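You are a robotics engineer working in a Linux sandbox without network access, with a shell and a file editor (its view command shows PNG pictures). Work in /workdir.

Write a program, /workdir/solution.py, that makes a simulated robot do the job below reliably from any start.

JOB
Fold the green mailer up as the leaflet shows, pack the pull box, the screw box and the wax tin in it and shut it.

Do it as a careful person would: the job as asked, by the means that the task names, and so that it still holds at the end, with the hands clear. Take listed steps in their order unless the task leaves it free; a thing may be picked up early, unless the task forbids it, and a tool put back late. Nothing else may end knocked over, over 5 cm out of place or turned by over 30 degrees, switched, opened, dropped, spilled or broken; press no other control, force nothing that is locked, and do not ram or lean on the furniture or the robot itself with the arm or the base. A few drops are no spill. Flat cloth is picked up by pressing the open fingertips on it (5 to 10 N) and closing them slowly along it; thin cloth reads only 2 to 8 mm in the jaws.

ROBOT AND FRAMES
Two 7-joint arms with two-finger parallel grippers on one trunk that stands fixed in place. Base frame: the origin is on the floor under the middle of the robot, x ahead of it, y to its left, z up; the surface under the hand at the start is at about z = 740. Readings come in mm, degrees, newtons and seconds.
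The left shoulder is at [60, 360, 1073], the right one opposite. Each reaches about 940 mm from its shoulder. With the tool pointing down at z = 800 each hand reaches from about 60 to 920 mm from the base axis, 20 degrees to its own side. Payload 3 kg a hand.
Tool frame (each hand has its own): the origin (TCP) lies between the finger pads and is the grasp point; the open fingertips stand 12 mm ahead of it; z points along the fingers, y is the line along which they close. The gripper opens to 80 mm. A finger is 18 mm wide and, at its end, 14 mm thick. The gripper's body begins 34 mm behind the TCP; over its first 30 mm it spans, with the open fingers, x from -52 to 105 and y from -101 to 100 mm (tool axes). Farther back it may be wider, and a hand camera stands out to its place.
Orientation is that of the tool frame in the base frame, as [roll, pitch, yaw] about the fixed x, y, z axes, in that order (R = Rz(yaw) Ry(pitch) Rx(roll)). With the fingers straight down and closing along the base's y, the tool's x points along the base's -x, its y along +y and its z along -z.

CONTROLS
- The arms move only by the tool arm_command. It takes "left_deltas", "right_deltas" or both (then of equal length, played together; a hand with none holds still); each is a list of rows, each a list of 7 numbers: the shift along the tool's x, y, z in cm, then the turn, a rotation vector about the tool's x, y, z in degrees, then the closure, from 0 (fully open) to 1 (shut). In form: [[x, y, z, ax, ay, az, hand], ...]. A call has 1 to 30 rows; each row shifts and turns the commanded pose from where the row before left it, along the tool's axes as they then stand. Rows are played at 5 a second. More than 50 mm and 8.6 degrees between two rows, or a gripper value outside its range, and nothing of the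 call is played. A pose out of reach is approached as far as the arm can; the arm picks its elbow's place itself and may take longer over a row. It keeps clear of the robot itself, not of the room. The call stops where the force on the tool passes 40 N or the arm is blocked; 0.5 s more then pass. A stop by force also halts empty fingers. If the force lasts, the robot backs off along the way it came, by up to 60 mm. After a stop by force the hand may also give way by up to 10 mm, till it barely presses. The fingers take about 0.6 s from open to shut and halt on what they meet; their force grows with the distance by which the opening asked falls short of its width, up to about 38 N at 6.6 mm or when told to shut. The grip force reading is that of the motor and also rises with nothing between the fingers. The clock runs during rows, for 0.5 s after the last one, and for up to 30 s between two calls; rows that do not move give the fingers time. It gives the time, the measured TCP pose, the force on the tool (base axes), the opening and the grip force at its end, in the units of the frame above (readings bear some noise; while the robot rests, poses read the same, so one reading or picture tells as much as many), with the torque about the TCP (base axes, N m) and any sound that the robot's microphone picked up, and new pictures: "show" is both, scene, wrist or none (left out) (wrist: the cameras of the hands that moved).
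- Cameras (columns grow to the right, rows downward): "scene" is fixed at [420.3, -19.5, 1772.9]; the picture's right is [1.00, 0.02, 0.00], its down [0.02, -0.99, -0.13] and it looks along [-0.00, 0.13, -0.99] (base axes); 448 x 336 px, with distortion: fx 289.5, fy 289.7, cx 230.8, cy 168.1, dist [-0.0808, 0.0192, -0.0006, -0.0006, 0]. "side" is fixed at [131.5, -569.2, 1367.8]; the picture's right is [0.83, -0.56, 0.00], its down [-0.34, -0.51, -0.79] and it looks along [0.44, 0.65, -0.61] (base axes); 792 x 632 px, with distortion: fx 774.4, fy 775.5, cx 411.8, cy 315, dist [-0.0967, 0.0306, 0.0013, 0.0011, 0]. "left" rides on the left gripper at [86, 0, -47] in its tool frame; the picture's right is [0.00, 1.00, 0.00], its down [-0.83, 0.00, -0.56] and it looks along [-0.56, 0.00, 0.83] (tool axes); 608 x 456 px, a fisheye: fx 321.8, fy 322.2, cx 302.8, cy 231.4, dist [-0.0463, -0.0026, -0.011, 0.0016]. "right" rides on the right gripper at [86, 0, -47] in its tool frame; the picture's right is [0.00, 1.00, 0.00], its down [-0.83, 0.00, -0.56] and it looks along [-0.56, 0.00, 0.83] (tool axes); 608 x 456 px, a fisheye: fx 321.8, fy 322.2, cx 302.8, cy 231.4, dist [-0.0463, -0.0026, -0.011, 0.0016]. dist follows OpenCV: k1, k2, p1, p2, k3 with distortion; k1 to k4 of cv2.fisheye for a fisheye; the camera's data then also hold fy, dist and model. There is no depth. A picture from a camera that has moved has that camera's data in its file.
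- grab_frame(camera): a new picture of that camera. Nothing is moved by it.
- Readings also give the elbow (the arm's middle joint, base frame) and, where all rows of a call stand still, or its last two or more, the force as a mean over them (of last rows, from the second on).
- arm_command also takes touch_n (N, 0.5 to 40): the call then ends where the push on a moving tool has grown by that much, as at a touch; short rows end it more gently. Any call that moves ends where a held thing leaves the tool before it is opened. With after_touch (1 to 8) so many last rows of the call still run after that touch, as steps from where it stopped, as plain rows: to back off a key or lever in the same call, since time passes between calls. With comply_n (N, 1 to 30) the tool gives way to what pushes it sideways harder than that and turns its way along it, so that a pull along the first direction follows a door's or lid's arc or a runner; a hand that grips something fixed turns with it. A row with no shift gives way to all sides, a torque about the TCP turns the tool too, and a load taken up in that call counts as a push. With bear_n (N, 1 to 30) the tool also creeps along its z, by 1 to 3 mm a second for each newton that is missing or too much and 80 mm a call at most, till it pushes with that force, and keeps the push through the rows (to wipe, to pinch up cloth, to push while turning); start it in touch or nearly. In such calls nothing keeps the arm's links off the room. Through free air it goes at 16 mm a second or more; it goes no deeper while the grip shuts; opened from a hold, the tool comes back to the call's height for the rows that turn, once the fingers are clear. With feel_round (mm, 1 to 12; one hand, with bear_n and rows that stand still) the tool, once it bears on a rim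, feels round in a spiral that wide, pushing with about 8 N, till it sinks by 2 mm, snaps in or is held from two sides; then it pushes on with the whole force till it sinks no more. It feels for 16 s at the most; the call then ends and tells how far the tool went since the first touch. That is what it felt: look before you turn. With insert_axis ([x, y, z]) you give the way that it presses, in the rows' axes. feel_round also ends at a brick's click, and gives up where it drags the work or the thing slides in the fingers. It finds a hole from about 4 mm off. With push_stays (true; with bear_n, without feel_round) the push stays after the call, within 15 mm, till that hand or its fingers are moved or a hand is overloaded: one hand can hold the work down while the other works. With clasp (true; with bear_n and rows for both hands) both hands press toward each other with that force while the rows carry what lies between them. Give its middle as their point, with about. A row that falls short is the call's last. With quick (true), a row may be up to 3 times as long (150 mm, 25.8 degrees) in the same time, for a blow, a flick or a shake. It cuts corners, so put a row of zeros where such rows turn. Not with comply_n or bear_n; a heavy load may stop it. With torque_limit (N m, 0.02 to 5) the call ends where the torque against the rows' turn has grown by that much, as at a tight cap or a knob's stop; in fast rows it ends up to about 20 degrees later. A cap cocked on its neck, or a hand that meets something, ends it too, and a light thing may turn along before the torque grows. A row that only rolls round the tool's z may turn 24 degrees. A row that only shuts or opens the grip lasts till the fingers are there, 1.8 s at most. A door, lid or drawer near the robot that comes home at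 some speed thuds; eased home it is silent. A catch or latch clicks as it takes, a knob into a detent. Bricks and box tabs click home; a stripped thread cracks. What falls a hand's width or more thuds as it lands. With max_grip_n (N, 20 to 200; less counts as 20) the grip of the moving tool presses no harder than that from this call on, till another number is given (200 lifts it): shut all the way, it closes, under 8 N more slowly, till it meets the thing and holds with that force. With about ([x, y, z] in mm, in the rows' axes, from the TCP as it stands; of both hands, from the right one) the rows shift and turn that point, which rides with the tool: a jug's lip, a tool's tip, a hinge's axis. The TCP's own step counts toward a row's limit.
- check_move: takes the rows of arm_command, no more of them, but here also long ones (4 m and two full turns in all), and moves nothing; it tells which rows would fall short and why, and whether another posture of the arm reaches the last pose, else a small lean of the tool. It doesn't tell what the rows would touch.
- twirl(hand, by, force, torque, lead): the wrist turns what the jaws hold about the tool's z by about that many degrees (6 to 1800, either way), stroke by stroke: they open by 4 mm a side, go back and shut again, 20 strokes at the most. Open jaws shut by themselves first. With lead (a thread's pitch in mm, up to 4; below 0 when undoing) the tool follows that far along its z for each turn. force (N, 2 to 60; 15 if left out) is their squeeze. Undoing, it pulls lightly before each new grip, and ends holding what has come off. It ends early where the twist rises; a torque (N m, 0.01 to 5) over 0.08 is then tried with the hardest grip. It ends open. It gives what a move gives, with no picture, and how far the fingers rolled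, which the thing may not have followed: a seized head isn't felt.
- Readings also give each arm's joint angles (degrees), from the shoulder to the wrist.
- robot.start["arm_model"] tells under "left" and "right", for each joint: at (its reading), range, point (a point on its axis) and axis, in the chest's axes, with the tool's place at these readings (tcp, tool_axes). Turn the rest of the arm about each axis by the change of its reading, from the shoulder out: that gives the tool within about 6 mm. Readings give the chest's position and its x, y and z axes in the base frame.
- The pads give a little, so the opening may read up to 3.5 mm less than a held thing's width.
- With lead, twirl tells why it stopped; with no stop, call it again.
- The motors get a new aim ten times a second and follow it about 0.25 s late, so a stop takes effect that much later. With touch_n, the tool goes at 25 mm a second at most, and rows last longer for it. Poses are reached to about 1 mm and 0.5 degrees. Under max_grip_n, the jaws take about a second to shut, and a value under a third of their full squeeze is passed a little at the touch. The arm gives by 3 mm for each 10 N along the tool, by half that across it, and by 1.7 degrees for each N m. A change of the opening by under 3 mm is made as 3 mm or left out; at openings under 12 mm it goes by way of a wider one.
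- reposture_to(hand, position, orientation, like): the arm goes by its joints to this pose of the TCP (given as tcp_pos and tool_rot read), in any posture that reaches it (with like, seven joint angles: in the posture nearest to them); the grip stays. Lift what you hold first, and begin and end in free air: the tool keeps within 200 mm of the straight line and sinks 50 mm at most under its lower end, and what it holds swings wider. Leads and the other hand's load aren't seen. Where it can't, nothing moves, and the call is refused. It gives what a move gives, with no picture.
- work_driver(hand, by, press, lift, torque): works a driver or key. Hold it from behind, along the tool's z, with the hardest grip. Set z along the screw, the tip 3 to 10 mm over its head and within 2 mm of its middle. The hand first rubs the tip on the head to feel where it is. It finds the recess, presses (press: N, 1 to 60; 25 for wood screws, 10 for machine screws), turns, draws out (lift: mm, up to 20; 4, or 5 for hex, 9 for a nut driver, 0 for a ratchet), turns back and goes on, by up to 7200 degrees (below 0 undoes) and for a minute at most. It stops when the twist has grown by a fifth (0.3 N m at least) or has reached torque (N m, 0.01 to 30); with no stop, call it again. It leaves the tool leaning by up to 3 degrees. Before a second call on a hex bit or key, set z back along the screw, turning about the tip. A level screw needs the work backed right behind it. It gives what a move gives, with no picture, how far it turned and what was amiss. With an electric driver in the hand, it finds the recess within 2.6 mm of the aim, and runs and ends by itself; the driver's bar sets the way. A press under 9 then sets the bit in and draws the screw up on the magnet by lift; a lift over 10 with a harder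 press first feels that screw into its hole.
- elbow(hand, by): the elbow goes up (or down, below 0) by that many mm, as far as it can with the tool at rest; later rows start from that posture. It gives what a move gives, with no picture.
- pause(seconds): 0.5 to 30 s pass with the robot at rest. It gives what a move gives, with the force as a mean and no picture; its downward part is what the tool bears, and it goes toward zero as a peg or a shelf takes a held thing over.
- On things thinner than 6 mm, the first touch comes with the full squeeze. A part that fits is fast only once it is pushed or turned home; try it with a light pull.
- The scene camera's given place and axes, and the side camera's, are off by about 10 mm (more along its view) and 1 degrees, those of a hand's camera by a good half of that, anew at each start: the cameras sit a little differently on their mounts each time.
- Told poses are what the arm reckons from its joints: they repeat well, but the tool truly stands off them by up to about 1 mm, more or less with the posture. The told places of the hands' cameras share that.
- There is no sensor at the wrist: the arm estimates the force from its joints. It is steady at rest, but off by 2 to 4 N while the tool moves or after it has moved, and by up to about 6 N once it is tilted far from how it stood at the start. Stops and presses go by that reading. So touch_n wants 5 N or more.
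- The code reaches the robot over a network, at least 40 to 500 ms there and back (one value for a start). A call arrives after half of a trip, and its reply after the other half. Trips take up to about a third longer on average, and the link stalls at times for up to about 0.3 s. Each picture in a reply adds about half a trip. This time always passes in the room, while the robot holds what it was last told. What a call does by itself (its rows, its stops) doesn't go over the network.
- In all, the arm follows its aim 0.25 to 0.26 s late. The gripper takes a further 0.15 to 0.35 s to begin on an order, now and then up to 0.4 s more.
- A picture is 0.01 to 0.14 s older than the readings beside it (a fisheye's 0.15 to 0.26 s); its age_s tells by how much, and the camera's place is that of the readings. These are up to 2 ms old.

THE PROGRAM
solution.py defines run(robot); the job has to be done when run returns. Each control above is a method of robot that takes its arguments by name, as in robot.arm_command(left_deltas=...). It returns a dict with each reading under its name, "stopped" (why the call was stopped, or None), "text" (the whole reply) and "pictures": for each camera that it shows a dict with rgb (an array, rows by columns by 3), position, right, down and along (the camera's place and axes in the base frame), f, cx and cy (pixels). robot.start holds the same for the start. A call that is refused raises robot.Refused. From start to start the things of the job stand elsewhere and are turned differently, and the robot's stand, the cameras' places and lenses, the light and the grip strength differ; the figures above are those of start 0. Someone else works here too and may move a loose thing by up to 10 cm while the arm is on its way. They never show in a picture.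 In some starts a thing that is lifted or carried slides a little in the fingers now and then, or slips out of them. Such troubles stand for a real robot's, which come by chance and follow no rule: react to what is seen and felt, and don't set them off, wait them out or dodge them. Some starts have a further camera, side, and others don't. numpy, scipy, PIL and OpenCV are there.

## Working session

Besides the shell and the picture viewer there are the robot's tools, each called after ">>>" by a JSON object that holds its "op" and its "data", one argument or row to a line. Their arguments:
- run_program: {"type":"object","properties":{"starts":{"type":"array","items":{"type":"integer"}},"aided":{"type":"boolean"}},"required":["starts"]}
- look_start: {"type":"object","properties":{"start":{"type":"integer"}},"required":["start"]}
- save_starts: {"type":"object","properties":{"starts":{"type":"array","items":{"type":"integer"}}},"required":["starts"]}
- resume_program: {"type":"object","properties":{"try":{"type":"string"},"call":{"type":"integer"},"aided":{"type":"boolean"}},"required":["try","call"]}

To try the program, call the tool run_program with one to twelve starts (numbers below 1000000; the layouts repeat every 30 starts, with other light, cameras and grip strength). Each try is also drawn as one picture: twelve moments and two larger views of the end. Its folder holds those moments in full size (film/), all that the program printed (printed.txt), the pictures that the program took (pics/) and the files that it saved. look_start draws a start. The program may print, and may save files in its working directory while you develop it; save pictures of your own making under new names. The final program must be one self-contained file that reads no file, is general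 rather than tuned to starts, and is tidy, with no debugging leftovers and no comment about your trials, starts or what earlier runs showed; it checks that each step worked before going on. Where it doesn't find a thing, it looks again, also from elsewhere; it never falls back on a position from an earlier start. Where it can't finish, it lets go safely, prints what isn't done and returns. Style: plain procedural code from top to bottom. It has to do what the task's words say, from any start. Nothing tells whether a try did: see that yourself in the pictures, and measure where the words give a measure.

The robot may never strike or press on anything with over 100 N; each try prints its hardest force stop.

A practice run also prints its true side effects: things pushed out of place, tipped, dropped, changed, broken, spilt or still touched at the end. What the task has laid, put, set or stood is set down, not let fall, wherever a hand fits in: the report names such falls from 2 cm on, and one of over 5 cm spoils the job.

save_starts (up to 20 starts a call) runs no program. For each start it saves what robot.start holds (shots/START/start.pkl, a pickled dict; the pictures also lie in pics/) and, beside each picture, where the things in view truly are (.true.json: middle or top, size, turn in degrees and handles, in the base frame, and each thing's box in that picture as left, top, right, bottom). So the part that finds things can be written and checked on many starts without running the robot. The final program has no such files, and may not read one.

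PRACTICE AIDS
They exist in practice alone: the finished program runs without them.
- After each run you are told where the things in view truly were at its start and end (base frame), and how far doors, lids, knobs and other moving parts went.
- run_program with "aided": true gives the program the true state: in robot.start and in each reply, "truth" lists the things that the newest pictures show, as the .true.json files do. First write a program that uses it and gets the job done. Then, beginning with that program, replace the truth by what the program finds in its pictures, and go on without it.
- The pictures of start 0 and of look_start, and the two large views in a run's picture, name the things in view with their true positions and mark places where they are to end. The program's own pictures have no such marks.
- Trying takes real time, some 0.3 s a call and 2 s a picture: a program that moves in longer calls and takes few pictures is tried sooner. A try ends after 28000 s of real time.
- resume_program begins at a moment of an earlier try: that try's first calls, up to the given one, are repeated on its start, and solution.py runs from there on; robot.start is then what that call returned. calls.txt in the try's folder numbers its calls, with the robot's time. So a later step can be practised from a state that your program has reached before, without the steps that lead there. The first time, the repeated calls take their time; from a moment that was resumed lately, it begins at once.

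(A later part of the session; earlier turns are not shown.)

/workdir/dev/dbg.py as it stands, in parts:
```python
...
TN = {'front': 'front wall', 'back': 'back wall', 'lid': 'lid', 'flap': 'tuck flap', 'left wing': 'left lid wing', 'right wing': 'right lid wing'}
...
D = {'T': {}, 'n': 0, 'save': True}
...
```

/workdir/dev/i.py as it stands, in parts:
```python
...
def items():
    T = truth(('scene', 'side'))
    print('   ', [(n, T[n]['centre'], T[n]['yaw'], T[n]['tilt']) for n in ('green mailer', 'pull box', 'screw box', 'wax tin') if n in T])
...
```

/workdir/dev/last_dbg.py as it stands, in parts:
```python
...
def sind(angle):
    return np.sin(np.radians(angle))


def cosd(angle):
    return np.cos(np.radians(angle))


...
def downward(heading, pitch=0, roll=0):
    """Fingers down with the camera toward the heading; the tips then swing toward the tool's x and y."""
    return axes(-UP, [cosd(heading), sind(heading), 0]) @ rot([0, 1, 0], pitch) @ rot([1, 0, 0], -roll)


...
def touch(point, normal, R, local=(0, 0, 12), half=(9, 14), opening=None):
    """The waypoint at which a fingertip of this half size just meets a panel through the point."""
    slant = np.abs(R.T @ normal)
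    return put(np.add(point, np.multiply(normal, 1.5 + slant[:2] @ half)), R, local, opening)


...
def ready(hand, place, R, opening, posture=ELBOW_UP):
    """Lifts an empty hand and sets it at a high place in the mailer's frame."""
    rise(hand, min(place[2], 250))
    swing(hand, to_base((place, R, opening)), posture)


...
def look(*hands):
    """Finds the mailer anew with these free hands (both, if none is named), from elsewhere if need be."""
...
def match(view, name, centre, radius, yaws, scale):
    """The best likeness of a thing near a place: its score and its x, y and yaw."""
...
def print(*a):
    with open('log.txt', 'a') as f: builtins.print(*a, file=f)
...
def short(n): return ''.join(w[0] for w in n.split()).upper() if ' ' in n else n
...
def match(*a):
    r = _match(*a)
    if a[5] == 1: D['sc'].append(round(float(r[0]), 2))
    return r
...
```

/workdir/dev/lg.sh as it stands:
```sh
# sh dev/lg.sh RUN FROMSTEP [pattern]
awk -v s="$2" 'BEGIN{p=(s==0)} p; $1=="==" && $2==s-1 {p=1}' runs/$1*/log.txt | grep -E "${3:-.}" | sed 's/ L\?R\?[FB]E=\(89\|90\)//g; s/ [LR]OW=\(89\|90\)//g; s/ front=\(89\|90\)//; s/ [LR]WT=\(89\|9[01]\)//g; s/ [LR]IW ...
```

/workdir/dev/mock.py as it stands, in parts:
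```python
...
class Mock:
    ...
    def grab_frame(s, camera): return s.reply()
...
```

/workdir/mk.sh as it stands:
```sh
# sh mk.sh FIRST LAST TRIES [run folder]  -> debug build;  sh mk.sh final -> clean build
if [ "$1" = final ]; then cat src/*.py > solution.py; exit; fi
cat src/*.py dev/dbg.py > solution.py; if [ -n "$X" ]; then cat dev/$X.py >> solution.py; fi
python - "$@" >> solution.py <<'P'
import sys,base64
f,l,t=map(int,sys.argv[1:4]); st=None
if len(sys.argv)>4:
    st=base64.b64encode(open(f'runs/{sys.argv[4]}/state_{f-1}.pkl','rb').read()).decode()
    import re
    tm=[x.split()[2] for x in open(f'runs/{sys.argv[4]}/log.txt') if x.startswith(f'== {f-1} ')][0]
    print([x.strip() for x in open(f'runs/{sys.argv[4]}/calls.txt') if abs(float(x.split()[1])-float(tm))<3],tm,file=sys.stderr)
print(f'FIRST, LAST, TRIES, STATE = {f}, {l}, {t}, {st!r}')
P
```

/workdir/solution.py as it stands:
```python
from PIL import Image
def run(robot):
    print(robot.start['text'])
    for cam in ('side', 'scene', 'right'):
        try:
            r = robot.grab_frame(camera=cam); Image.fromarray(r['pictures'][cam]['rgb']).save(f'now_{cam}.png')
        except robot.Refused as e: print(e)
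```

>>> {"op": "resume_program", "data": {
  "try": "073_start68",
  "call": 179
}}

```text
start 68: the program ran to its end; ended at 358 s after 3 calls; force stops 1, the hardest at 40 N; side effects: mailer front is still touched; mailer left side is still touched; picture: runs/076_start68/film.png
truly, at the start (base frame, mm): green mailer middle [382.0, -23.0, 741.0], turned -127.0 degrees; pull box middle [504.0, 282.0, 753.0], turned -158.0 degrees; green mailer inside top [385.0, -25.0, 743.0], turned -127.0 degrees; screw box middle [437.0, -303.0, 748.0], turned -69.0 degrees; wax tin middle [553.0, -327.0, 749.0], turned -75.0 degrees; green mailer left inner wall middle [494.0, 128.0, 741.0], turned to 0.0 degrees (shut 90.0, open 0.0); green mailer left back ear middle [518.0, 19.0, 741.0], turned to 0.0 degrees (shut 90.0, open 0.0); green mailer left wall top middle [475.0, 103.0, 741.0], turned to 0.0 degrees (shut 90.0, open 0.0); green mailer left outer wall middle [455.0, 76.0, 741.0], turned to -0.0 degrees (shut 90.0, open 0.0); green mailer left lid wing middle [581.0, -41.0, 741.0], turned to 0.0 degrees (shut 90.0, open 0.0); green mailer right lid wing middle [458.0, -208.0, 741.0], turned to 0.0 degrees (shut 90.0, open 0.0); green mailer left front ear middle [382.0, 120.0, 741.0], turned to -0.0 degrees (shut 90.0, open 0.0); mailer leaflet middle [833.0, -71.0, 873.0], turned -92.0 degrees; green mailer back wall middle [451.0, -74.0, 741.0], turned to -0.0 degrees (shut 90.0, open 0.0); green mailer right back ear middle [382.0, -165.0, 741.0], turned to 0.0 degrees (shut 90.0, open 0.0); green mailer tuck flap middle [584.0, -172.0, 741.0], turned to -0.0 degrees (shut 90.0, open 0.0)
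truly, at the end (base frame, mm): green mailer middle [460.0, -2.0, 741.0], turned -89.0 degrees; pull box middle [540.0, 440.0, 753.0], turned 180.0 degrees; green mailer inside top [464.0, -2.0, 743.0], turned -89.0 degrees; screw box middle [441.0, -441.0, 748.0], turned -90.0 degrees; wax tin middle [560.0, -441.0, 749.0], turned -75.0 degrees; green mailer left outer wall middle [457.0, 121.0, 741.0], turned to -0.0 degrees (shut 90.0, open 0.0); green mailer front wall middle [424.0, -3.0, 762.0], turned to 135.7 degrees (shut 90.0, open 0.0); green mailer left front ear middle [420.0, 112.0, 762.0], turned to -2.5 degrees (shut 90.0, open 0.0); green mailer left back ear middle [523.0, 114.0, 768.0], turned to 0.2 degrees (shut 90.0, open 0.0); green mailer left wall top middle [456.0, 154.0, 742.0], turned to 0.4 degrees (shut 90.0, open 0.0); green mailer right front ear middle [425.0, -118.0, 762.0], turned to -2.5 degrees (shut 90.0, open 0.0); green mailer left inner wall middle [456.0, 186.0, 742.0], turned to -0.0 degrees (shut 90.0, open 0.0); green mailer right outer wall middle [463.0, -125.0, 742.0], turned to 0.0 degrees (shut 90.0, open 0.0); green mailer back wall middle [527.0, -1.0, 769.0], turned to 69.8 degrees (shut 90.0, open 0.0); green mailer right back ear middle [529.0, -116.0, 768.0], turned to 0.1 degrees (shut 90.0, open 0.0); green mailer left lid wing middle [553.0, 103.0, 849.0], turned to 0.3 degrees (shut 90.0, open 0.0)
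truly, parts that move: green mailer left inner wall turns from 90 (shut) to 0 (open) degrees: 0 at the start, 0 to 0 on the way, -0 at the end; green mailer left back ear turns from 90 (shut) to 0 (open) degrees: 0 at the start, 0 to 0.2 on the way, 0.2 at the end; green mailer left wall top turns from 90 (shut) to 0 (open) degrees: 0 at the start, 0 to 0.4 on the way, 0.4 at the end; green mailer left outer wall turns from 90 (shut) to 0 (open) degrees: -0 at the start, -0 to 2.3 on the way, -0 at the end; green mailer left lid wing turns from 90 (shut) to 0 (open) degrees: 0 at the start, 0 to 0.3 on the way, 0.3 at the end; green mailer right lid wing turns from 90 (shut) to 0 (open) degrees: 0 at the start, 0 to 0.2 on the way, 0.2 at the end; green mailer left front ear turns from 90 (shut) to 0 (open) degrees: -0 at the start, -3.3 to 0.1 on the way, -2.5 at the end; green mailer back wall turns from 90 (shut) to 0 (open) degrees: -0 at the start, -0 to 137.7 on the way, 69.8 at the end
time_s: 356.4
left_tcp_pos: [468.3, 96.0, 756.2]
left_tool_rot: [180.0, -6.5, -179.7]
left_force: [0.5, -0.4, 2.8]
left_torque: [0.22, 0.17, 0.04]
left_width: 79.9
left_grip_force: 0.0
left_joint angles: [24.1, 28.7, 7.4, 133.9, -0.4, 23.1, 31.5]
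left_elbow: [260.0, 259.1, 1310.8]
right_tcp_pos: [427.1, -44.8, 785.5]
right_tool_rot: [179.4, 28.2, 179.8]
right_force: [0.0, 0.5, 3.9]
right_torque: [0.05, 0.05, 0.1]
right_width: 50.0
right_grip_force: 0.0
right_joint angles: [-85.5, -37.5, 131.1, 147.8, -20.6, -12.7, 77.3]
right_elbow: [103.8, -121.1, 1291.1]
right joints allow a turn about the tool's z of: [130.0, -350.0]
chest position: [0.0, -0.0, 1073.1]
chest axes: [[1.0, 0.0, -0.0001], [0.0, 1.0, 0.0], [0.0001, 0.0, 1.0]]
stops so far: 1, the hardest at 40 N
stopped in row 9 (left hand): the force on the tool passed its limit at 40 N (the readings are from after the stop); the commanded pose is now the measured one
```

```bash
cd /workdir; cat > dev/x5.py <<'E'
def bend_front_wall():
    R = downward(180, -28)
    def push(angle):
        return touch([-56.5 - 46 * cosd(angle), -45, 1.5 + 46 * sind(angle)], [-sind(angle), 0, -cosd(angle)], R, opening=50)
    def F(tag): print('  FF', tag, S['reading']['left_force'], S['reading']['left_torque'], S['reading']['right_force'], lag('left'), {short(n): D['T'][TN.get(n, n)]['now'] for n in ('front', 'left front ear', 'right front ear', 'left outer wall', 'right outer wall') if TN.get(n, n) in D['T']})
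    look()
    start = S['model']['front'] - 16
    ready('left', [11, 150, 260], downward(180, 7), 80)
    go('left', ([11, 98, 113], None, None), ([11, 98, 23], None, None))
    go('left', ([11, 98, 9.5], None, None), step=1.5); F('pin')
    ready('right', [-130, -90, 250], R, 50)
    go('right', ([-150, -45, 100], R, None), ([-150, -45, 60], R, None), push(start))
    go('right', *map(push, np.linspace(start, 120, 10)), step=10); F(120)
    for a in range(124, 159, 2):
        go('right', push(a), step=4); F(a)
    from PIL import Image
    for cam in ('side', 'left', 'right'):
        try: Image.fromarray(S['robot'].grab_frame(camera=cam)['pictures'][cam]['rgb']).save(f'now_{cam}.png')
        except S['robot'].Refused: pass
STEPS[4] = ('raise the front wall', bend_front_wall, ())
E
X=x5 sh mk.sh 4 4 1 074_start68
```

```text
['151 305.5 s reposture_to', '152 306.8 s arm_command', '153 307.9 s pause', '154 308.0 s grab_frame', '155 308.2 s grab_frame'] 307.9
```

>>> {"op": "resume_program", "data": {
  "try": "074_start68",
  "call": 155,
  "aided": true
}}

```text
start 68: the program ran to its end; ended at 345 s after 33 calls; force stops 0; side effects: mailer is still touched; mailer front is still touched; mailer left side is still touched; picture: runs/077_start68/film.png
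truly, at the start (base frame, mm): green mailer middle [382.0, -23.0, 741.0], turned -127.0 degrees; pull box middle [504.0, 282.0, 753.0], turned -158.0 degrees; green mailer inside top [385.0, -25.0, 743.0], turned -127.0 degrees; screw box middle [437.0, -303.0, 748.0], turned -69.0 degrees; wax tin middle [553.0, -327.0, 749.0], turned -75.0 degrees; green mailer left inner wall middle [494.0, 128.0, 741.0], turned to 0.0 degrees (shut 90.0, open 0.0); green mailer left back ear middle [518.0, 19.0, 741.0], turned to 0.0 degrees (shut 90.0, open 0.0); green mailer left wall top middle [475.0, 103.0, 741.0], turned to 0.0 degrees (shut 90.0, open 0.0); green mailer left outer wall middle [455.0, 76.0, 741.0], turned to -0.0 degrees (shut 90.0, open 0.0); green mailer left lid wing middle [581.0, -41.0, 741.0], turned to 0.0 degrees (shut 90.0, open 0.0); green mailer right lid wing middle [458.0, -208.0, 741.0], turned to 0.0 degrees (shut 90.0, open 0.0); green mailer left front ear middle [382.0, 120.0, 741.0], turned to -0.0 degrees (shut 90.0, open 0.0); mailer leaflet middle [833.0, -71.0, 873.0], turned -92.0 degrees; green mailer back wall middle [451.0, -74.0, 741.0], turned to -0.0 degrees (shut 90.0, open 0.0); green mailer right back ear middle [382.0, -165.0, 741.0], turned to 0.0 degrees (shut 90.0, open 0.0); green mailer tuck flap middle [584.0, -172.0, 741.0], turned to -0.0 degrees (shut 90.0, open 0.0)
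truly, at the end (base frame, mm): green mailer middle [455.0, -2.0, 741.0], turned -89.0 degrees; pull box middle [498.0, 440.0, 753.0], turned 180.0 degrees; green mailer inside top [459.0, -2.0, 743.0], turned -89.0 degrees; screw box middle [439.0, -440.0, 748.0], turned -90.0 degrees; wax tin middle [559.0, -440.0, 749.0], turned -75.0 degrees; green mailer left outer wall middle [454.0, 121.0, 741.0], turned to -0.0 degrees (shut 90.0, open 0.0); green mailer front wall middle [424.0, -2.0, 756.0], turned to 151.0 degrees (shut 90.0, open 0.0); green mailer left front ear middle [414.0, 105.0, 770.0], turned to -43.9 degrees (shut 90.0, open 0.0); green mailer left back ear middle [520.0, 114.0, 768.0], turned to 0.1 degrees (shut 90.0, open 0.0); green mailer left wall top middle [453.0, 154.0, 741.0], turned to 0.3 degrees (shut 90.0, open 0.0); green mailer right front ear middle [416.0, -110.0, 770.0], turned to -43.9 degrees (shut 90.0, open 0.0); green mailer right outer wall middle [457.0, -125.0, 742.0], turned to 0.0 degrees (shut 90.0, open 0.0); green mailer left inner wall middle [453.0, 186.0, 742.0], turned to -0.0 degrees (shut 90.0, open 0.0); green mailer back wall middle [522.0, -1.0, 769.0], turned to 69.3 degrees (shut 90.0, open 0.0); green mailer right back ear middle [523.0, -116.0, 768.0], turned to 0.1 degrees (shut 90.0, open 0.0); green mailer right wall top middle [457.0, -158.0, 742.0], turned to -0.0 degrees (shut 90.0, open 0.0)
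truly, parts that move: green mailer left inner wall turns from 90 (shut) to 0 (open) degrees: 0 at the start, 0 to 0 on the way, -0 at the end; green mailer left back ear turns from 90 (shut) to 0 (open) degrees: 0 at the start, 0 to 0.1 on the way, 0.1 at the end; green mailer left wall top turns from 90 (shut) to 0 (open) degrees: 0 at the start, 0 to 0.3 on the way, 0.3 at the end; green mailer left outer wall turns from 90 (shut) to 0 (open) degrees: -0 at the start, -0 to 1.9 on the way, -0 at the end; green mailer left lid wing turns from 90 (shut) to 0 (open) degrees: 0 at the start, 0 to 0.3 on the way, 0.3 at the end; green mailer right lid wing turns from 90 (shut) to 0 (open) degrees: 0 at the start, 0 to 0.2 on the way, 0.2 at the end; green mailer left front ear turns from 90 (shut) to 0 (open) degrees: -0 at the start, -43.9 to -0 on the way, -43.9 at the end; green mailer back wall turns from 90 (shut) to 0 (open) degrees: -0 at the start, -0 to 137.6 on the way, 69.3 at the end
ok
```

```bash
cd /workdir; grep -a "FF" runs/077_start68/log.txt; ls runs/077_start68/*.png; python -c "
from PIL import Image
import os
ims=[Image.open(f'runs/077_start68/now_{c}.png') for c in ('left','right','side') if os.path.exists(f'runs/077_start68/now_{c}.png')]
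im=Image.new('RGB',(sum(i.width for i in ims),max(i.height for i in ims)));x=0
for i in ims: im.paste(i,(x,0));x+=i.width
im.save('view/a.png')"
```

```text
  FF pin [-6.6, 4.1, 20.0] [0.2, -0.12, 0.0] [0.7, 0.4, 0.2] [ 0.5 -0.2  6.3] {'front': 42.2, 'LFE': -0.5, 'LOW': -0.0}
  FF 120 [-2.9, 1.4, 18.8] [0.22, -0.11, 0.32] [-1.9, 1.3, -0.4] [ 2.  -1.1  6.2] {'front': 117.1, 'LFE': -0.5, 'RFE': 0.0, 'LOW': -0.0, 'ROW': 0.1}
  FF 124 [-2.5, 1.2, 18.3] [0.22, -0.11, 0.31] [-3.2, 2.2, -0.3] [ 2.1 -1.1  6.2] {'front': 120.4, 'LFE': -0.5, 'RFE': 0.0, 'LOW': -0.0, 'ROW': 0.1}
  FF 126 [-2.4, 1.0, 18.2] [0.23, -0.11, 0.36] [-1.5, 3.0, 2.1] [ 2.1 -1.1  6.2] {'front': 123.1, 'LFE': -0.5, 'RFE': 0.0, 'LOW': -0.0, 'ROW': 0.1}
  FF 128 [-2.7, 1.3, 18.9] [0.23, -0.11, 0.34] [-1.0, 3.2, 3.2] [ 2.1 -1.1  6.2] {'front': 125.1, 'LFE': -0.5, 'RFE': 0.0, 'LOW': -0.0, 'ROW': 0.1}
  FF 130 [-2.5, 1.1, 18.5] [0.22, -0.1, 0.33] [-0.4, 3.3, 2.9] [ 2.1 -1.1  6.2] {'front': 127.1, 'LFE': -0.5, 'RFE': 0.0, 'LOW': -0.0, 'ROW': 0.1}
  FF 132 [-2.3, 1.0, 18.3] [0.23, -0.1, 0.32] [-0.1, 1.7, 2.9] [ 2.2 -1.1  6.2] {'front': 129.3, 'LFE': -0.5, 'RFE': 0.0, 'LOW': -0.0, 'ROW': 0.1}
  FF 134 [-1.4, 0.8, 16.5] [0.21, -0.11, 0.31] [-1.4, 0.7, 1.9] [ 2.2 -1.1  6.2] {'front': 131.3, 'LFE': -0.5, 'RFE': 0.0, 'LOW': -0.0, 'ROW': 0.1}
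  FF 136 [-2.3, 0.9, 18.2] [0.22, -0.11, 0.34] [-0.9, 2.5, 2.1] [ 2.2 -1.1  6.2] {'front': 133.1, 'LFE': -0.5, 'RFE': -0.0, 'LOW': -0.0, 'ROW': 0.1}
  FF 138 [-2.1, 1.0, 18.3] [0.23, -0.11, 0.29] [-1.7, 1.4, 2.7] [ 2.2 -1.2  6.2] {'front': 134.9, 'LFE': -1.1, 'RFE': -0.9, 'LOW': -0.0, 'ROW': 0.0}
  FF 140 [-2.1, 1.1, 18.3] [0.21, -0.1, 0.31] [-3.0, 2.4, 2.8] [ 2.2 -1.2  6.2] {'front': 136.1, 'LFE': -2.7, 'RFE': -2.7, 'LOW': -0.0, 'ROW': 0.0}
  FF 142 [-2.3, 1.0, 18.3] [0.22, -0.1, 0.32] [-3.5, 1.9, 4.0] [ 2.2 -1.2  6.2] {'front': 137.9, 'LFE': -5.8, 'RFE': -5.8, 'LOW': -0.0, 'ROW': 0.0}
  FF 144 [-1.9, 1.0, 18.1] [0.22, -0.11, 0.32] [-5.1, 0.6, 5.2] [ 2.2 -1.2  6.2] {'front': 139.8, 'LFE': -9.7, 'RFE': -9.7, 'LOW': -0.0, 'ROW': 0.0}
  FF 146 [-1.8, 0.9, 18.1] [0.21, -0.1, 0.31] [-4.5, 0.7, 6.0] [ 2.3 -1.2  6.2] {'front': 141.0, 'LFE': -12.6, 'RFE': -12.6, 'LOW': -0.0, 'ROW': 0.0}
  FF 148 [-1.7, 1.0, 17.9] [0.22, -0.1, 0.33] [-5.0, 0.4, 7.0] [ 2.3 -1.2  6.2] {'front': 142.5, 'LFE': -16.0, 'RFE': -16.0, 'LOW': -0.0, 'ROW': 0.0}
  FF 150 [-1.4, 1.0, 17.6] [0.21, -0.1, 0.32] [-5.8, 0.6, 7.5] [ 2.3 -1.2  6.2] {'front': 144.2, 'LFE': -20.4, 'RFE': -20.4, 'LOW': -0.0, 'ROW': 0.0}
  FF 152 [-1.4, 1.1, 17.8] [0.21, -0.11, 0.31] [-4.5, 1.1, 9.6] [ 2.3 -1.2  6.2] {'front': 146.2, 'LFE': -25.7, 'RFE': -25.7, 'LOW': -0.0, 'ROW': 0.0}
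  FF 154 [-1.4, 0.9, 17.8] [0.21, -0.11, 0.33] [-4.3, 0.6, 9.7] [ 2.3 -1.2  6.2] {'front': 147.3, 'LFE': -28.2, 'RFE': -28.2, 'LOW': -0.0, 'ROW': 0.0}
  FF 156 [-1.1, 0.8, 17.4] [0.23, -0.12, 0.34] [-4.8, 0.1, 10.5] [ 2.3 -1.2  6.2] {'front': 148.0, 'LFE': -30.9, 'RFE': -30.9, 'LOW': -0.0, 'ROW': 0.0}
  FF 158 [-1.4, 1.1, 17.9] [0.21, -0.12, 0.34] [-3.5, 0.2, 10.9] [ 2.4 -1.2  6.2] {'front': 149.7, 'LFE': -37.9, 'RFE': -37.9, 'LOW': -0.0, 'ROW': 0.0}
runs/077_start68/film.png
runs/077_start68/now_left.png
runs/077_start68/now_right.png
runs/077_start68/now_side.png
```

View /workdir/view/a.png

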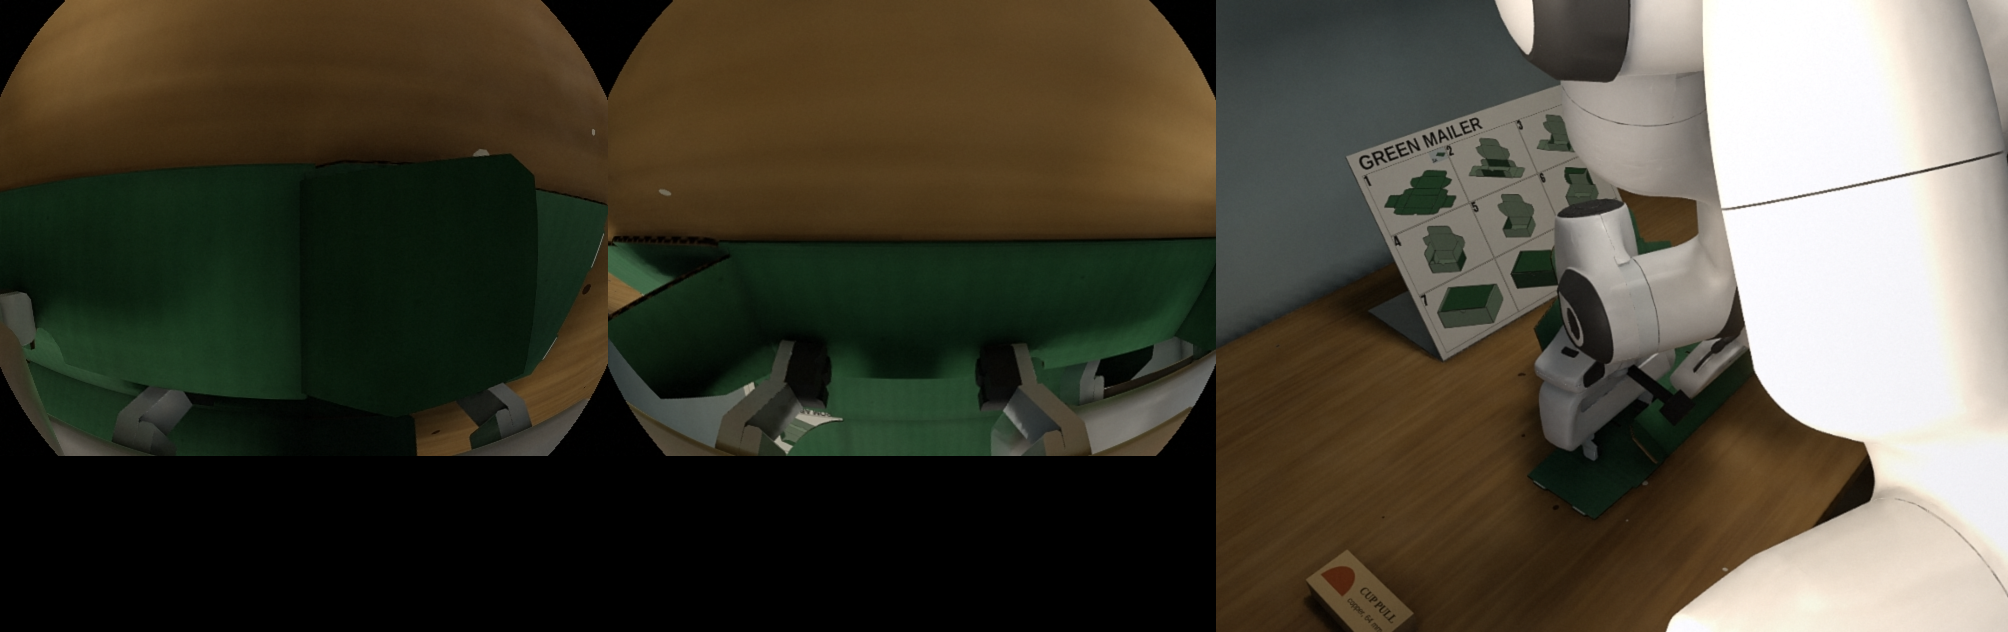

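```bash
cd /workdir; python - <<'E'
import re,glob,collections
mx=collections.defaultdict(list)
for f in sorted(glob.glob('runs/06[4-9]_*/log.txt')+glob.glob('runs/07[0-4]_*/log.txt')):
    per={}
    for l in open(f,errors='ignore'):
        m=re.match(r'\s+\d+ (\w+):(\d+) (.*)',l)
        if not m: continue
        for h,F in re.findall(r'([lr])\([^)]*\) w[\d.]+ F(\d+)',m[3]):
            per[m[1],h]=max(per.get((m[1],h),0),int(F))
    for k,v in per.items(): mx[k].append(v)
for k,v in mx.items():
    if max(v)>=17: print(k,sorted(v)[::-1])
E
for s in 63 68 69 72; do sh dev/lg.sh 074_start$s 3 "lift_front_edge"; done
```

```text
('take_front_edge', 'l') [22, 21, 21, 21, 20, 20, 20, 20, 19, 18, 18, 18, 18, 17, 17, 17, 16]
('lift_front_edge', 'l') [22, 21, 21, 20, 19, 19, 19, 19, 19, 18, 18, 18, 18, 18, 18, 18, 18]
('lift_front_edge', 'r') [22, 20, 19, 19, 19, 18, 18, 17, 16, 15, 15, 15, 15, 15, 15, 14, 14]
('fork_front_edge', 'l') [19, 19, 18, 17, 17, 17, 17, 17, 17, 16, 16, 16, 16, 16, 16, 14, 13]
('bend_back_wall', 'r') [21, 20, 20, 19, 18, 18, 16, 15, 15, 15, 14, 14, 13, 13, 13, 13, 11]
('bend_back_wall', 'l') [18, 16, 15, 15, 15, 15, 15, 14, 14, 14, 13, 13, 13, 13, 13, 12, 12]
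('bend_front_wall', 'l') [22, 21, 21, 21, 21, 21, 20, 20, 20, 19, 18, 17, 16]
('bend_front_wall', 'r') [20, 19, 19, 18, 18, 17, 17, 17, 16, 15, 15, 15, 15]
('raise_side', 'l') [20, 13, 11, 9, 9, 8, 8, 6, 4]
('roll_side', 'l') [21, 8, 8, 8, 7, 7, 5, 5, 4]
('shut_lid', 'l') [17, 15, 14, 12, 10, 8, 8, 4, 3, 3, 2, 2]
  217 lift_front_edge:799 l(79.3,-16.0,16.7) w79.1 F18 r(-87.5,-64.0,24.2) w76.0 F2 (418,0,742,1,t0) 
  220 lift_front_edge:800 l(79.3,-16.0,16.7) w79.2 F17 r(-83.0,-63.5,13.8) w76.4 F6 (418,0,741,1,t0) 
  222 lift_front_edge:802 l(80.2,-15.9,16.6) w79.4 F14 r(-75.4,-64.0,14.0) w76.9 F12 (419,0,741,1,t0) 
  223 lift_front_edge:805 l(81.9,-15.8,16.7) w79.4 F11 r(-72.7,-63.4,14.0) w77.1 F15 (421,0,741,1,t0) 
  229 lift_front_edge:806 l(83.7,-15.6,16.9) w79.4 F12 r(-48.9,-63.8,97.8) w77.0 F9 (429,0,767,1,t27) front=8 back=26
  233 lift_front_edge:806 l(83.9,-15.5,16.9) w79.4 F12 r(-24.4,-63.4,130.9) w77.0 F12 (437,1,778,1,t40) front=8 back=40 ROW=2
  238 lift_front_edge:807 l(83.9,-15.5,16.9) w79.4 F12 r(-24.3,-63.5,130.9) w77.0 F12 (437,1,778,1,t40) front=8 back=40 LOW=2 ROW=2
  244 lift_front_edge:808 l(83.5,-15.6,16.6) w79.4 F12 r(-95.4,-64.6,66.8) w76.0 F3 (425,0,757,1,t16) back=16 LOW=2 ROW=2
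  188 lift_front_edge:799 l(79.8,-15.3,17.6) w79.7 F18 r(-87.5,-64.6,23.9) w76.0 F1 (442,0,742,-1,t0) 
  191 lift_front_edge:800 l(79.9,-15.3,17.6) w79.7 F17 r(-83.3,-64.3,14.2) w76.9 F9 (442,0,742,-1,t0) 
  193 lift_front_edge:802 l(80.8,-15.3,17.7) w79.7 F16 r(-75.4,-63.8,14.0) w77.8 F15 (443,0,741,-1,t0) 
  194 lift_front_edge:805 l(82.4,-15.2,17.6) w79.7 F16 r(-73.3,-63.7,14.1) w78.1 F15 (444,0,741,-1,t0) 
  201 lift_front_edge:806 l(84.5,-15.0,18.0) w79.7 F16 r(-48.9,-64.2,97.5) w77.9 F10 (453,0,767,-1,t26) front=9 back=26
  204 lift_front_edge:806 l(84.6,-14.9,18.0) w79.7 F16 r(-24.7,-63.8,130.7) w77.9 F13 (461,0,778,-1,t40) front=9 back=39 ROW=2
  210 lift_front_edge:807 l(84.6,-14.9,18.0) w79.7 F16 r(-24.6,-63.8,130.8) w77.9 F12 (461,0,778,-1,t40) front=9 back=40 ROW=2
  215 lift_front_edge:808 l(83.8,-14.9,17.8) w79.7 F16 r(-94.5,-64.0,66.8) w76.0 F0 (449,0,756,-1,t15) back=15 LOW=2 ROW=2
  166 lift_front_edge:799 l(79.4,-15.7,17.2) w79.4 F18 r(-87.1,-64.0,24.2) w76.1 F2 (422,0,742,-1,t0) 
  169 lift_front_edge:800 l(79.4,-15.7,17.2) w79.7 F17 r(-82.9,-63.9,13.8) w76.3 F8 (422,0,741,-1,t0) 
  171 lift_front_edge:802 l(80.8,-16.1,17.5) w79.7 F14 r(-75.0,-63.4,13.8) w77.0 F13 (423,0,741,-1,t0) 
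  172 lift_front_edge:805 l(81.9,-15.6,17.3) w79.9 F14 r(-73.5,-63.4,13.8) w77.3 F15 (425,0,741,-1,t0) 
  179 lift_front_edge:806 l(83.7,-15.5,17.5) w79.9 F15 r(-48.6,-63.9,98.7) w77.5 F11 (433,0,767,-1,t27) front=8 back=26
  182 lift_front_edge:806 l(83.9,-15.5,17.5) w79.9 F15 r(-24.8,-63.7,131.2) w77.3 F14 (441,0,778,-1,t40) front=9 back=40 ROW=2
  188 lift_front_edge:807 l(83.9,-15.4,17.5) w79.9 F15 r(-24.7,-63.6,131.2) w77.3 F13 (441,0,778,-1,t40) front=9 back=40 ROW=2
  193 lift_front_edge:808 l(83.3,-15.5,17.3) w79.9 F15 r(-95.2,-63.7,66.9) w76.1 F3 (429,0,756,-1,t15) back=15 LOW=2 ROW=2
  210 lift_front_edge:799 l(79.2,-16.0,17.6) w79.8 F17 r(-87.0,-63.8,23.8) w76.0 F2 (437,0,742,1,t0) 
  214 lift_front_edge:800 l(79.2,-16.0,17.5) w79.8 F19 r(-83.5,-64.0,14.1) w76.7 F9 (437,0,742,1,t0) 
  216 lift_front_edge:802 l(79.8,-16.1,17.7) w79.8 F18 r(-75.2,-63.7,14.2) w77.4 F14 (437,0,741,1,t0) 
  217 lift_front_edge:805 l(81.2,-15.9,17.7) w79.8 F17 r(-74.0,-63.6,14.0) w77.7 F22 (439,0,741,1,t0) 
  224 lift_front_edge:806 l(83.7,-15.7,17.5) w79.8 F16 r(-48.5,-63.6,98.0) w77.7 F14 (448,0,766,1,t26) front=10 back=26 ROW=2
  228 lift_front_edge:806 l(83.9,-15.7,17.5) w79.8 F16 r(-24.5,-63.3,130.4) w77.7 F15 (455,0,777,1,t39) front=11 back=39 LOW=2 ROW=3
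  233 lift_front_edge:807 l(84.0,-15.7,17.5) w79.8 F16 r(-24.5,-63.3,130.4) w77.7 F14 (455,0,777,1,t39) front=11 back=39 LOW=2 ROW=3
  239 lift_front_edge:808 l(83.7,-15.7,17.4) w79.8 F16 r(-95.0,-64.2,66.5) w76.0 F1 (444,0,756,1,t15) back=15 LOW=3 ROW=3
```

```bash
cd /workdir; grep -a -h -A1 "TEXT.*stopped in" runs/*/log.txt | grep -a -v "^--" | grep -a -v "held thing\|as much as was asked" | grep -a -A1 TEXT | cut -c1-420 | head -70; grep -a -A14 "Could not raise the back" runs/069_start59/log.txt | cut -c1-200; tail -3 runs/069_start59/printed.txt
```

```text
  TEXT 180.9 stopped in row 7 (right hand): the force on the tool passed its limit at 40 N (the readings are from after the stop); the commanded pose is now the measured one
  181 square_blank:725 l[ 47.7 350.2 310. ] w80.0 F2 r[ 12.5 -27.8  15. ] w80.0 F2 (374,46,741,-13,t0) 
--
  TEXT 560.2 heard: click, click stopped in row 6 (right hand): the force on the tool passed its limit at 40 N (the readings are from after the stop); the commanded pose is now the measured one
  560 run:1300 l(-6.5,89.8,31.9) w9.6 F2 r(-13.8,-59.8,188.4) w60.3 F4 (473,-1,742,3,t0) front=90 back=91 LFE=90 LBE=90 LOW=90 LWT=81 LIW=100
  TEXT 161.3 stopped in row 23 (right hand): the force on the tool passed its limit at 40 N (the readings are from after the stop); the commanded pose is now the measured one
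  161 square_blank:732 l(66.7,188.3,12.6) w0.0 F2 r(-78.6,-117.1,12.4) w0.0 F3 (432,38,742,-52,t0) 
  TEXT 195.1 stopped in row 8 (left hand): the force on the tool passed its limit at 40 N (the readings are from after the stop); the commanded pose is now the measured one
  195 square_blank:725 l(-82.2,160.7,12.5) w0.0 F4 r(81.3,-160.7,12.1) w0.0 F2 (432,38,742,-52,t0) 
  TEXT 232.8 stopped in row 27 (right hand): the force on the tool passed its limit at 40 N (the readings are from after the stop); the commanded pose is now the measured one
  233 square_blank:732 l(-62.3,162.9,12.8) w0.0 F1 r(57.4,-154.5,12.4) w9.9 F2 (434,4,742,-5,t0) 
--
  TEXT 1013.8 stopped in row 3 (right hand): the force on the tool passed its limit at 45 N (the readings are from after the stop) (hand on the other arm); the commanded pose is now the measured one
  1014 contents:1105 r(14.0,21.9,217.2) w80.0 F4 (468,0,741,1,t0) front=90 back=90 lid=-60 flap=60 LBE=90 LW=88 LOW=90 LWT=92 LIW=87 RW=89 RWT=93
  TEXT 290.9 stopped in row 15 (right hand): the force on the tool passed its limit at 47 N (the readings are from after the stop); the commanded pose is now the measured one
  291 bend_back_wall:825 r(7.4,-59.9,163.6) w2.4 F3 (454,0,797,0,t72) front=-2 back=72
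  TEXT 1143.2 stopped in row 3 (left hand): the force on the tool passed its limit at 43 N (the readings are from after the stop) (hand on the other arm); the commanded pose is now the measured one
  1143 contents:1105 r(14.7,20.9,216.9) w79.9 F3 (462,-2,741,2,t0) front=90 back=90 lid=-60 flap=60 LBE=90 LW=89 LOW=90 LWT=92 LIW=88 RW=89 RWT=93
  TEXT 175.6 stopped in row 9 (right hand): the force on the tool passed its limit at 40 N (the readings are from after the stop); the commanded pose is now the measured one
  176 square_blank:732 l(-81.7,160.7,13.6) w0.0 F2 r(82.2,-161.3,13.2) w0.0 F2 (382,-146,741,-35,t0) 
  TEXT 206.7 stopped in row 10 (right hand): the force on the tool passed its limit at 40 N (the readings are from after the stop); the commanded pose is now the measured one
  207 square_blank:732 l(-82.1,160.8,12.3) w0.0 F3 r(82.1,-161.0,13.1) w0.0 F2 (382,-146,741,-35,t0) 
  TEXT 297.2 stopped in row 10 (right hand): the force on the tool passed its limit at 40 N (the readings are from after the stop); the commanded pose is now the measured one
  297 square_blank:732 l(82.2,161.5,12.0) w0.0 F2 r(-82.8,-161.4,12.4) w0.0 F2 (463,0,743,1,t1) back=5
  TEXT 1184.2 stopped in row 3 (left hand): the force on the tool passed its limit at 44 N (the readings are from after the stop) (hand on the other arm); the commanded pose is now the measured one
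  1184 contents:1105 r(15.7,19.8,216.0) w79.9 F4 (441,33,741,7,t0) front=90 back=89 lid=-59 flap=60 LBE=90 LW=89 LOW=90 LWT=92 LIW=88 RW=88 RWT=93
  TEXT 129.1 stopped in row 10 (right hand): the force on the tool passed its limit at 40 N (the readings are from after the stop); the commanded pose is now the measured one
  129 square_blank:732 l(81.4,160.9,12.1) w0.0 F2 r(-82.0,-161.1,12.5) w10.0 F3 (380,25,741,27,t0) 
  TEXT 155.4 stopped in row 10 (right hand): the force on the tool passed its limit at 40 N (the readings are from after the stop); the commanded pose is now the measured one
  155 square_blank:732 l(82.3,161.3,12.2) w0.0 F2 r(-81.8,-160.4,12.4) w0.0 F1 (380,25,741,27,t0) 
  TEXT 180.3 stopped in row 10 (right hand): the force on the tool passed its limit at 40 N (the readings are from after the stop); the commanded pose is now the measured one
  180 square_blank:732 l(81.7,161.2,12.4) w0.0 F1 r(-81.7,-160.5,12.4) w0.0 F2 (380,25,741,27,t0) 
--
  TEXT 389.6 stopped in row 15 (right hand): the force on the tool passed its limit at 40 N (the readings are from after the stop) (hand on the other arm); the commanded pose is now the measured one
  390 lift_front_edge:794 l(83.9,-44.9,18.0) w72.0 F2 r(-48.4,-59.1,91.5) w75.9 F1 (461,0,758,2,t17) back=16 ROW=2
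--
  TEXT 348.0 stopped in row 9 (left hand): the force on the tool passed its limit at 40 N (the readings are from after the stop); the commanded pose is now the measured one
  348 bend_front_wall:906 l(13.4,97.8,16.1) w80.0 F3 r(-27.1,-43.7,45.0) w49.9 F4 (459,-2,741,1,t0) front=136 back=70 LFE=-3 RFE=-3
--
  TEXT 291.6 stopped in row 15 (right hand): the force on the tool passed its limit at 40 N (the readings are from after the stop); the commanded pose is now the measured one
  292 bend_back_wall:876 r(13.9,-60.7,165.6) w2.5 F1 (462,-1,797,0,t76) back=76
Could not raise the back wall: stopped in row 15 (right hand): the force on the tool passed its limit at 40 N (the readings are from after the stop); the commanded pose is now the measured one ['run:1
  293 withdraw:224 r(15.0,-60.8,166.1) w2.5 F0 (463,-1,798,-1,t76) back=76
  294 withdraw:236 r(15.0,-60.8,166.1) w2.5 F0 (463,-1,798,0,t76) back=76
  296 withdraw:236 r(15.0,-60.8,166.1) w2.5 F1 (463,-1,798,0,t76) back=75
  298 withdraw:236 r(15.0,-60.7,166.1) w14.6 F1 (463,-1,797,0,t76) back=75
  299 withdraw:236 r(1.4,-60.4,215.6) w14.6 F3 (463,-1,797,0,t76) back=75
  fit v19 q=0.55 (421.2,-0.6,-0.5)  | (463,-1,797,0,t76) 
  fit v19 q=0.12 (637.8,25.6,-52.6)  | (463,-1,797,0,t76) 
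  fit v21 q=0.54 (421.2,-0.9,-0.5)  | (463,-1,797,0,t76) 
  fit v21 q=0.14 (576.7,-0.6,0.8)  | (463,-1,797,0,t76) 
  fit v23 q=0.57 (421.3,-0.9,-0.5)  | (463,-1,797,0,t76) 
  fit v23 q=0.09 (525.5,6.4,8.0)  | (463,-1,797,0,t76) 
Could not raise the back wall: the mailer does not look as it should ['run:1439', 'bend_back_wall:859', 'look:467']
  fit v25 q=0.56 (421.2,-0.6,-0.5)  | (463,-1,797,0,t76) 
  fit v25 q=0.11 (624.2,28.3,-48.8)  | (463,-1,797,0,t76) 
  fit v27 q=0.55 (421.2,-0.4,-0.5)  | (463,-1,797,0,t76) 
  fit v27 q=0.13 (576.4,-0.1,0.7)  | (463,-1,797,0,t76) 
  fit v29 q=0.57 (421.4,-0.6,-0.5)  | (463,-1,797,0,t76) 
  fit v29 q=0.09 (526.2,4.3,8.2)  | (463,-1,797,0,t76) 
Could not raise the back wall: the mailer does not look as it should ['run:1439', 'bend_back_wall:859', 'look:467']
Could not raise the back wall: stopped in row 15 (right hand): the force on the tool passed its limit at 40 N (the readings are from after the stop); the commanded pose is now the measured one
Could not raise the back wall: the mailer does not look as it should
Could not raise the back wall: the mailer does not look as it should
```

```bash
cd /workdir; cat dev/vp.py; ls runs/073_start74/pics | tail -70 | tr '\n' ' '; grep grab runs/073_start74/calls.txt | tail -42 | tr '\n' ';'
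```

```text
"""load a saved run picture as a view"""
import json, numpy as np, cv2
def load(path):
    j=json.load(open(path+'.json')); j['rgb']=cv2.cvtColor(cv2.imread(path+'.png'),cv2.COLOR_BGR2RGB)
    return j
522_right.json 522_right.png 536_right.json 536_right.png 541_left.json 541_left.png 542_right.json 542_right.png 548_right.json 548_right.png 562_right.json 562_right.png 571_left.json 571_left.png 572_right.json 572_right.png 576_right.json 576_right.png 581_left.json 581_left.png 582_right.json 582_right.png 586_left.json 586_left.png 587_right.json 587_right.png 606_left.json 606_left.png 607_right.json 607_right.png 612_right.json 612_right.png 619_left.json 619_left.png 620_right.json 620_right.png 624_left.json 624_left.png 625_right.json 625_right.png 629_left.json 629_left.png 630_right.json 630_right.png 634_left.json 634_left.png 635_right.json 635_right.png 639_left.json 639_left.png 640_right.json 640_right.png 645_left.json 645_left.png 646_right.json 646_right.png 653_left.json 653_left.png 654_right.json 654_right.png 657_right.json 657_right.png 677_left.json 677_left.png 678_right.json 678_right.png 711_left.json 711_left.png 712_right.json 712_right.png 437 1059.5 s grab_frame;442 1067.7 s grab_frame;443 1068.1 s grab_frame;447 1075.3 s grab_frame;455 1087.8 s grab_frame;460 1095.8 s grab_frame;461 1096.1 s grab_frame;466 1104.2 s grab_frame;479 1129.0 s grab_frame;484 1137.1 s grab_frame;485 1137.4 s grab_frame;491 1147.6 s grab_frame;504 1172.6 s grab_frame;513 1187.3 s grab_frame;514 1187.7 s grab_frame;518 1195.0 s grab_frame;523 1202.7 s grab_frame;524 1203.0 s grab_frame;528 1208.7 s grab_frame;529 1209.0 s grab_frame;547 1250.2 s grab_frame;548 1250.5 s grab_frame;553 1258.1 s grab_frame;560 1268.5 s grab_frame;561 1268.9 s grab_frame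;565 1274.0 s grab_frame;566 1274.4 s grab_frame;570 1283.2 s grab_frame;571 1283.5 s grab_frame;575 1289.2 s grab_frame;576 1289.5 s grab_frame;580 1297.8 s grab_frame;581 1298.2 s grab_frame;585 1311.3 s grab_frame;586 1311.6 s grab_frame;593 1331.2 s grab_frame;594 1331.6 s grab_frame;597 1336.5 s grab_frame;616 1378.4 s grab_frame;617 1378.8 s grab_frame;649 1472.9 s grab_frame;650 1473.3 s grab_frame;
```

```bash
cd /workdir; python -c "
from PIL import Image, ImageDraw
n=['536_right','562_right','576_right','587_right','612_right','657_right']
im=Image.new('RGB',(608*3,456*2))
for i,k in enumerate(n):
    a=Image.open(f'runs/073_start74/pics/{k}.png').convert('RGB'); ImageDraw.Draw(a).text((5,5),k,fill='yellow'); im.paste(a,(608*(i%3),456*(i//3)))
im.save('view/a.png')"
```

```text
(no output)
```

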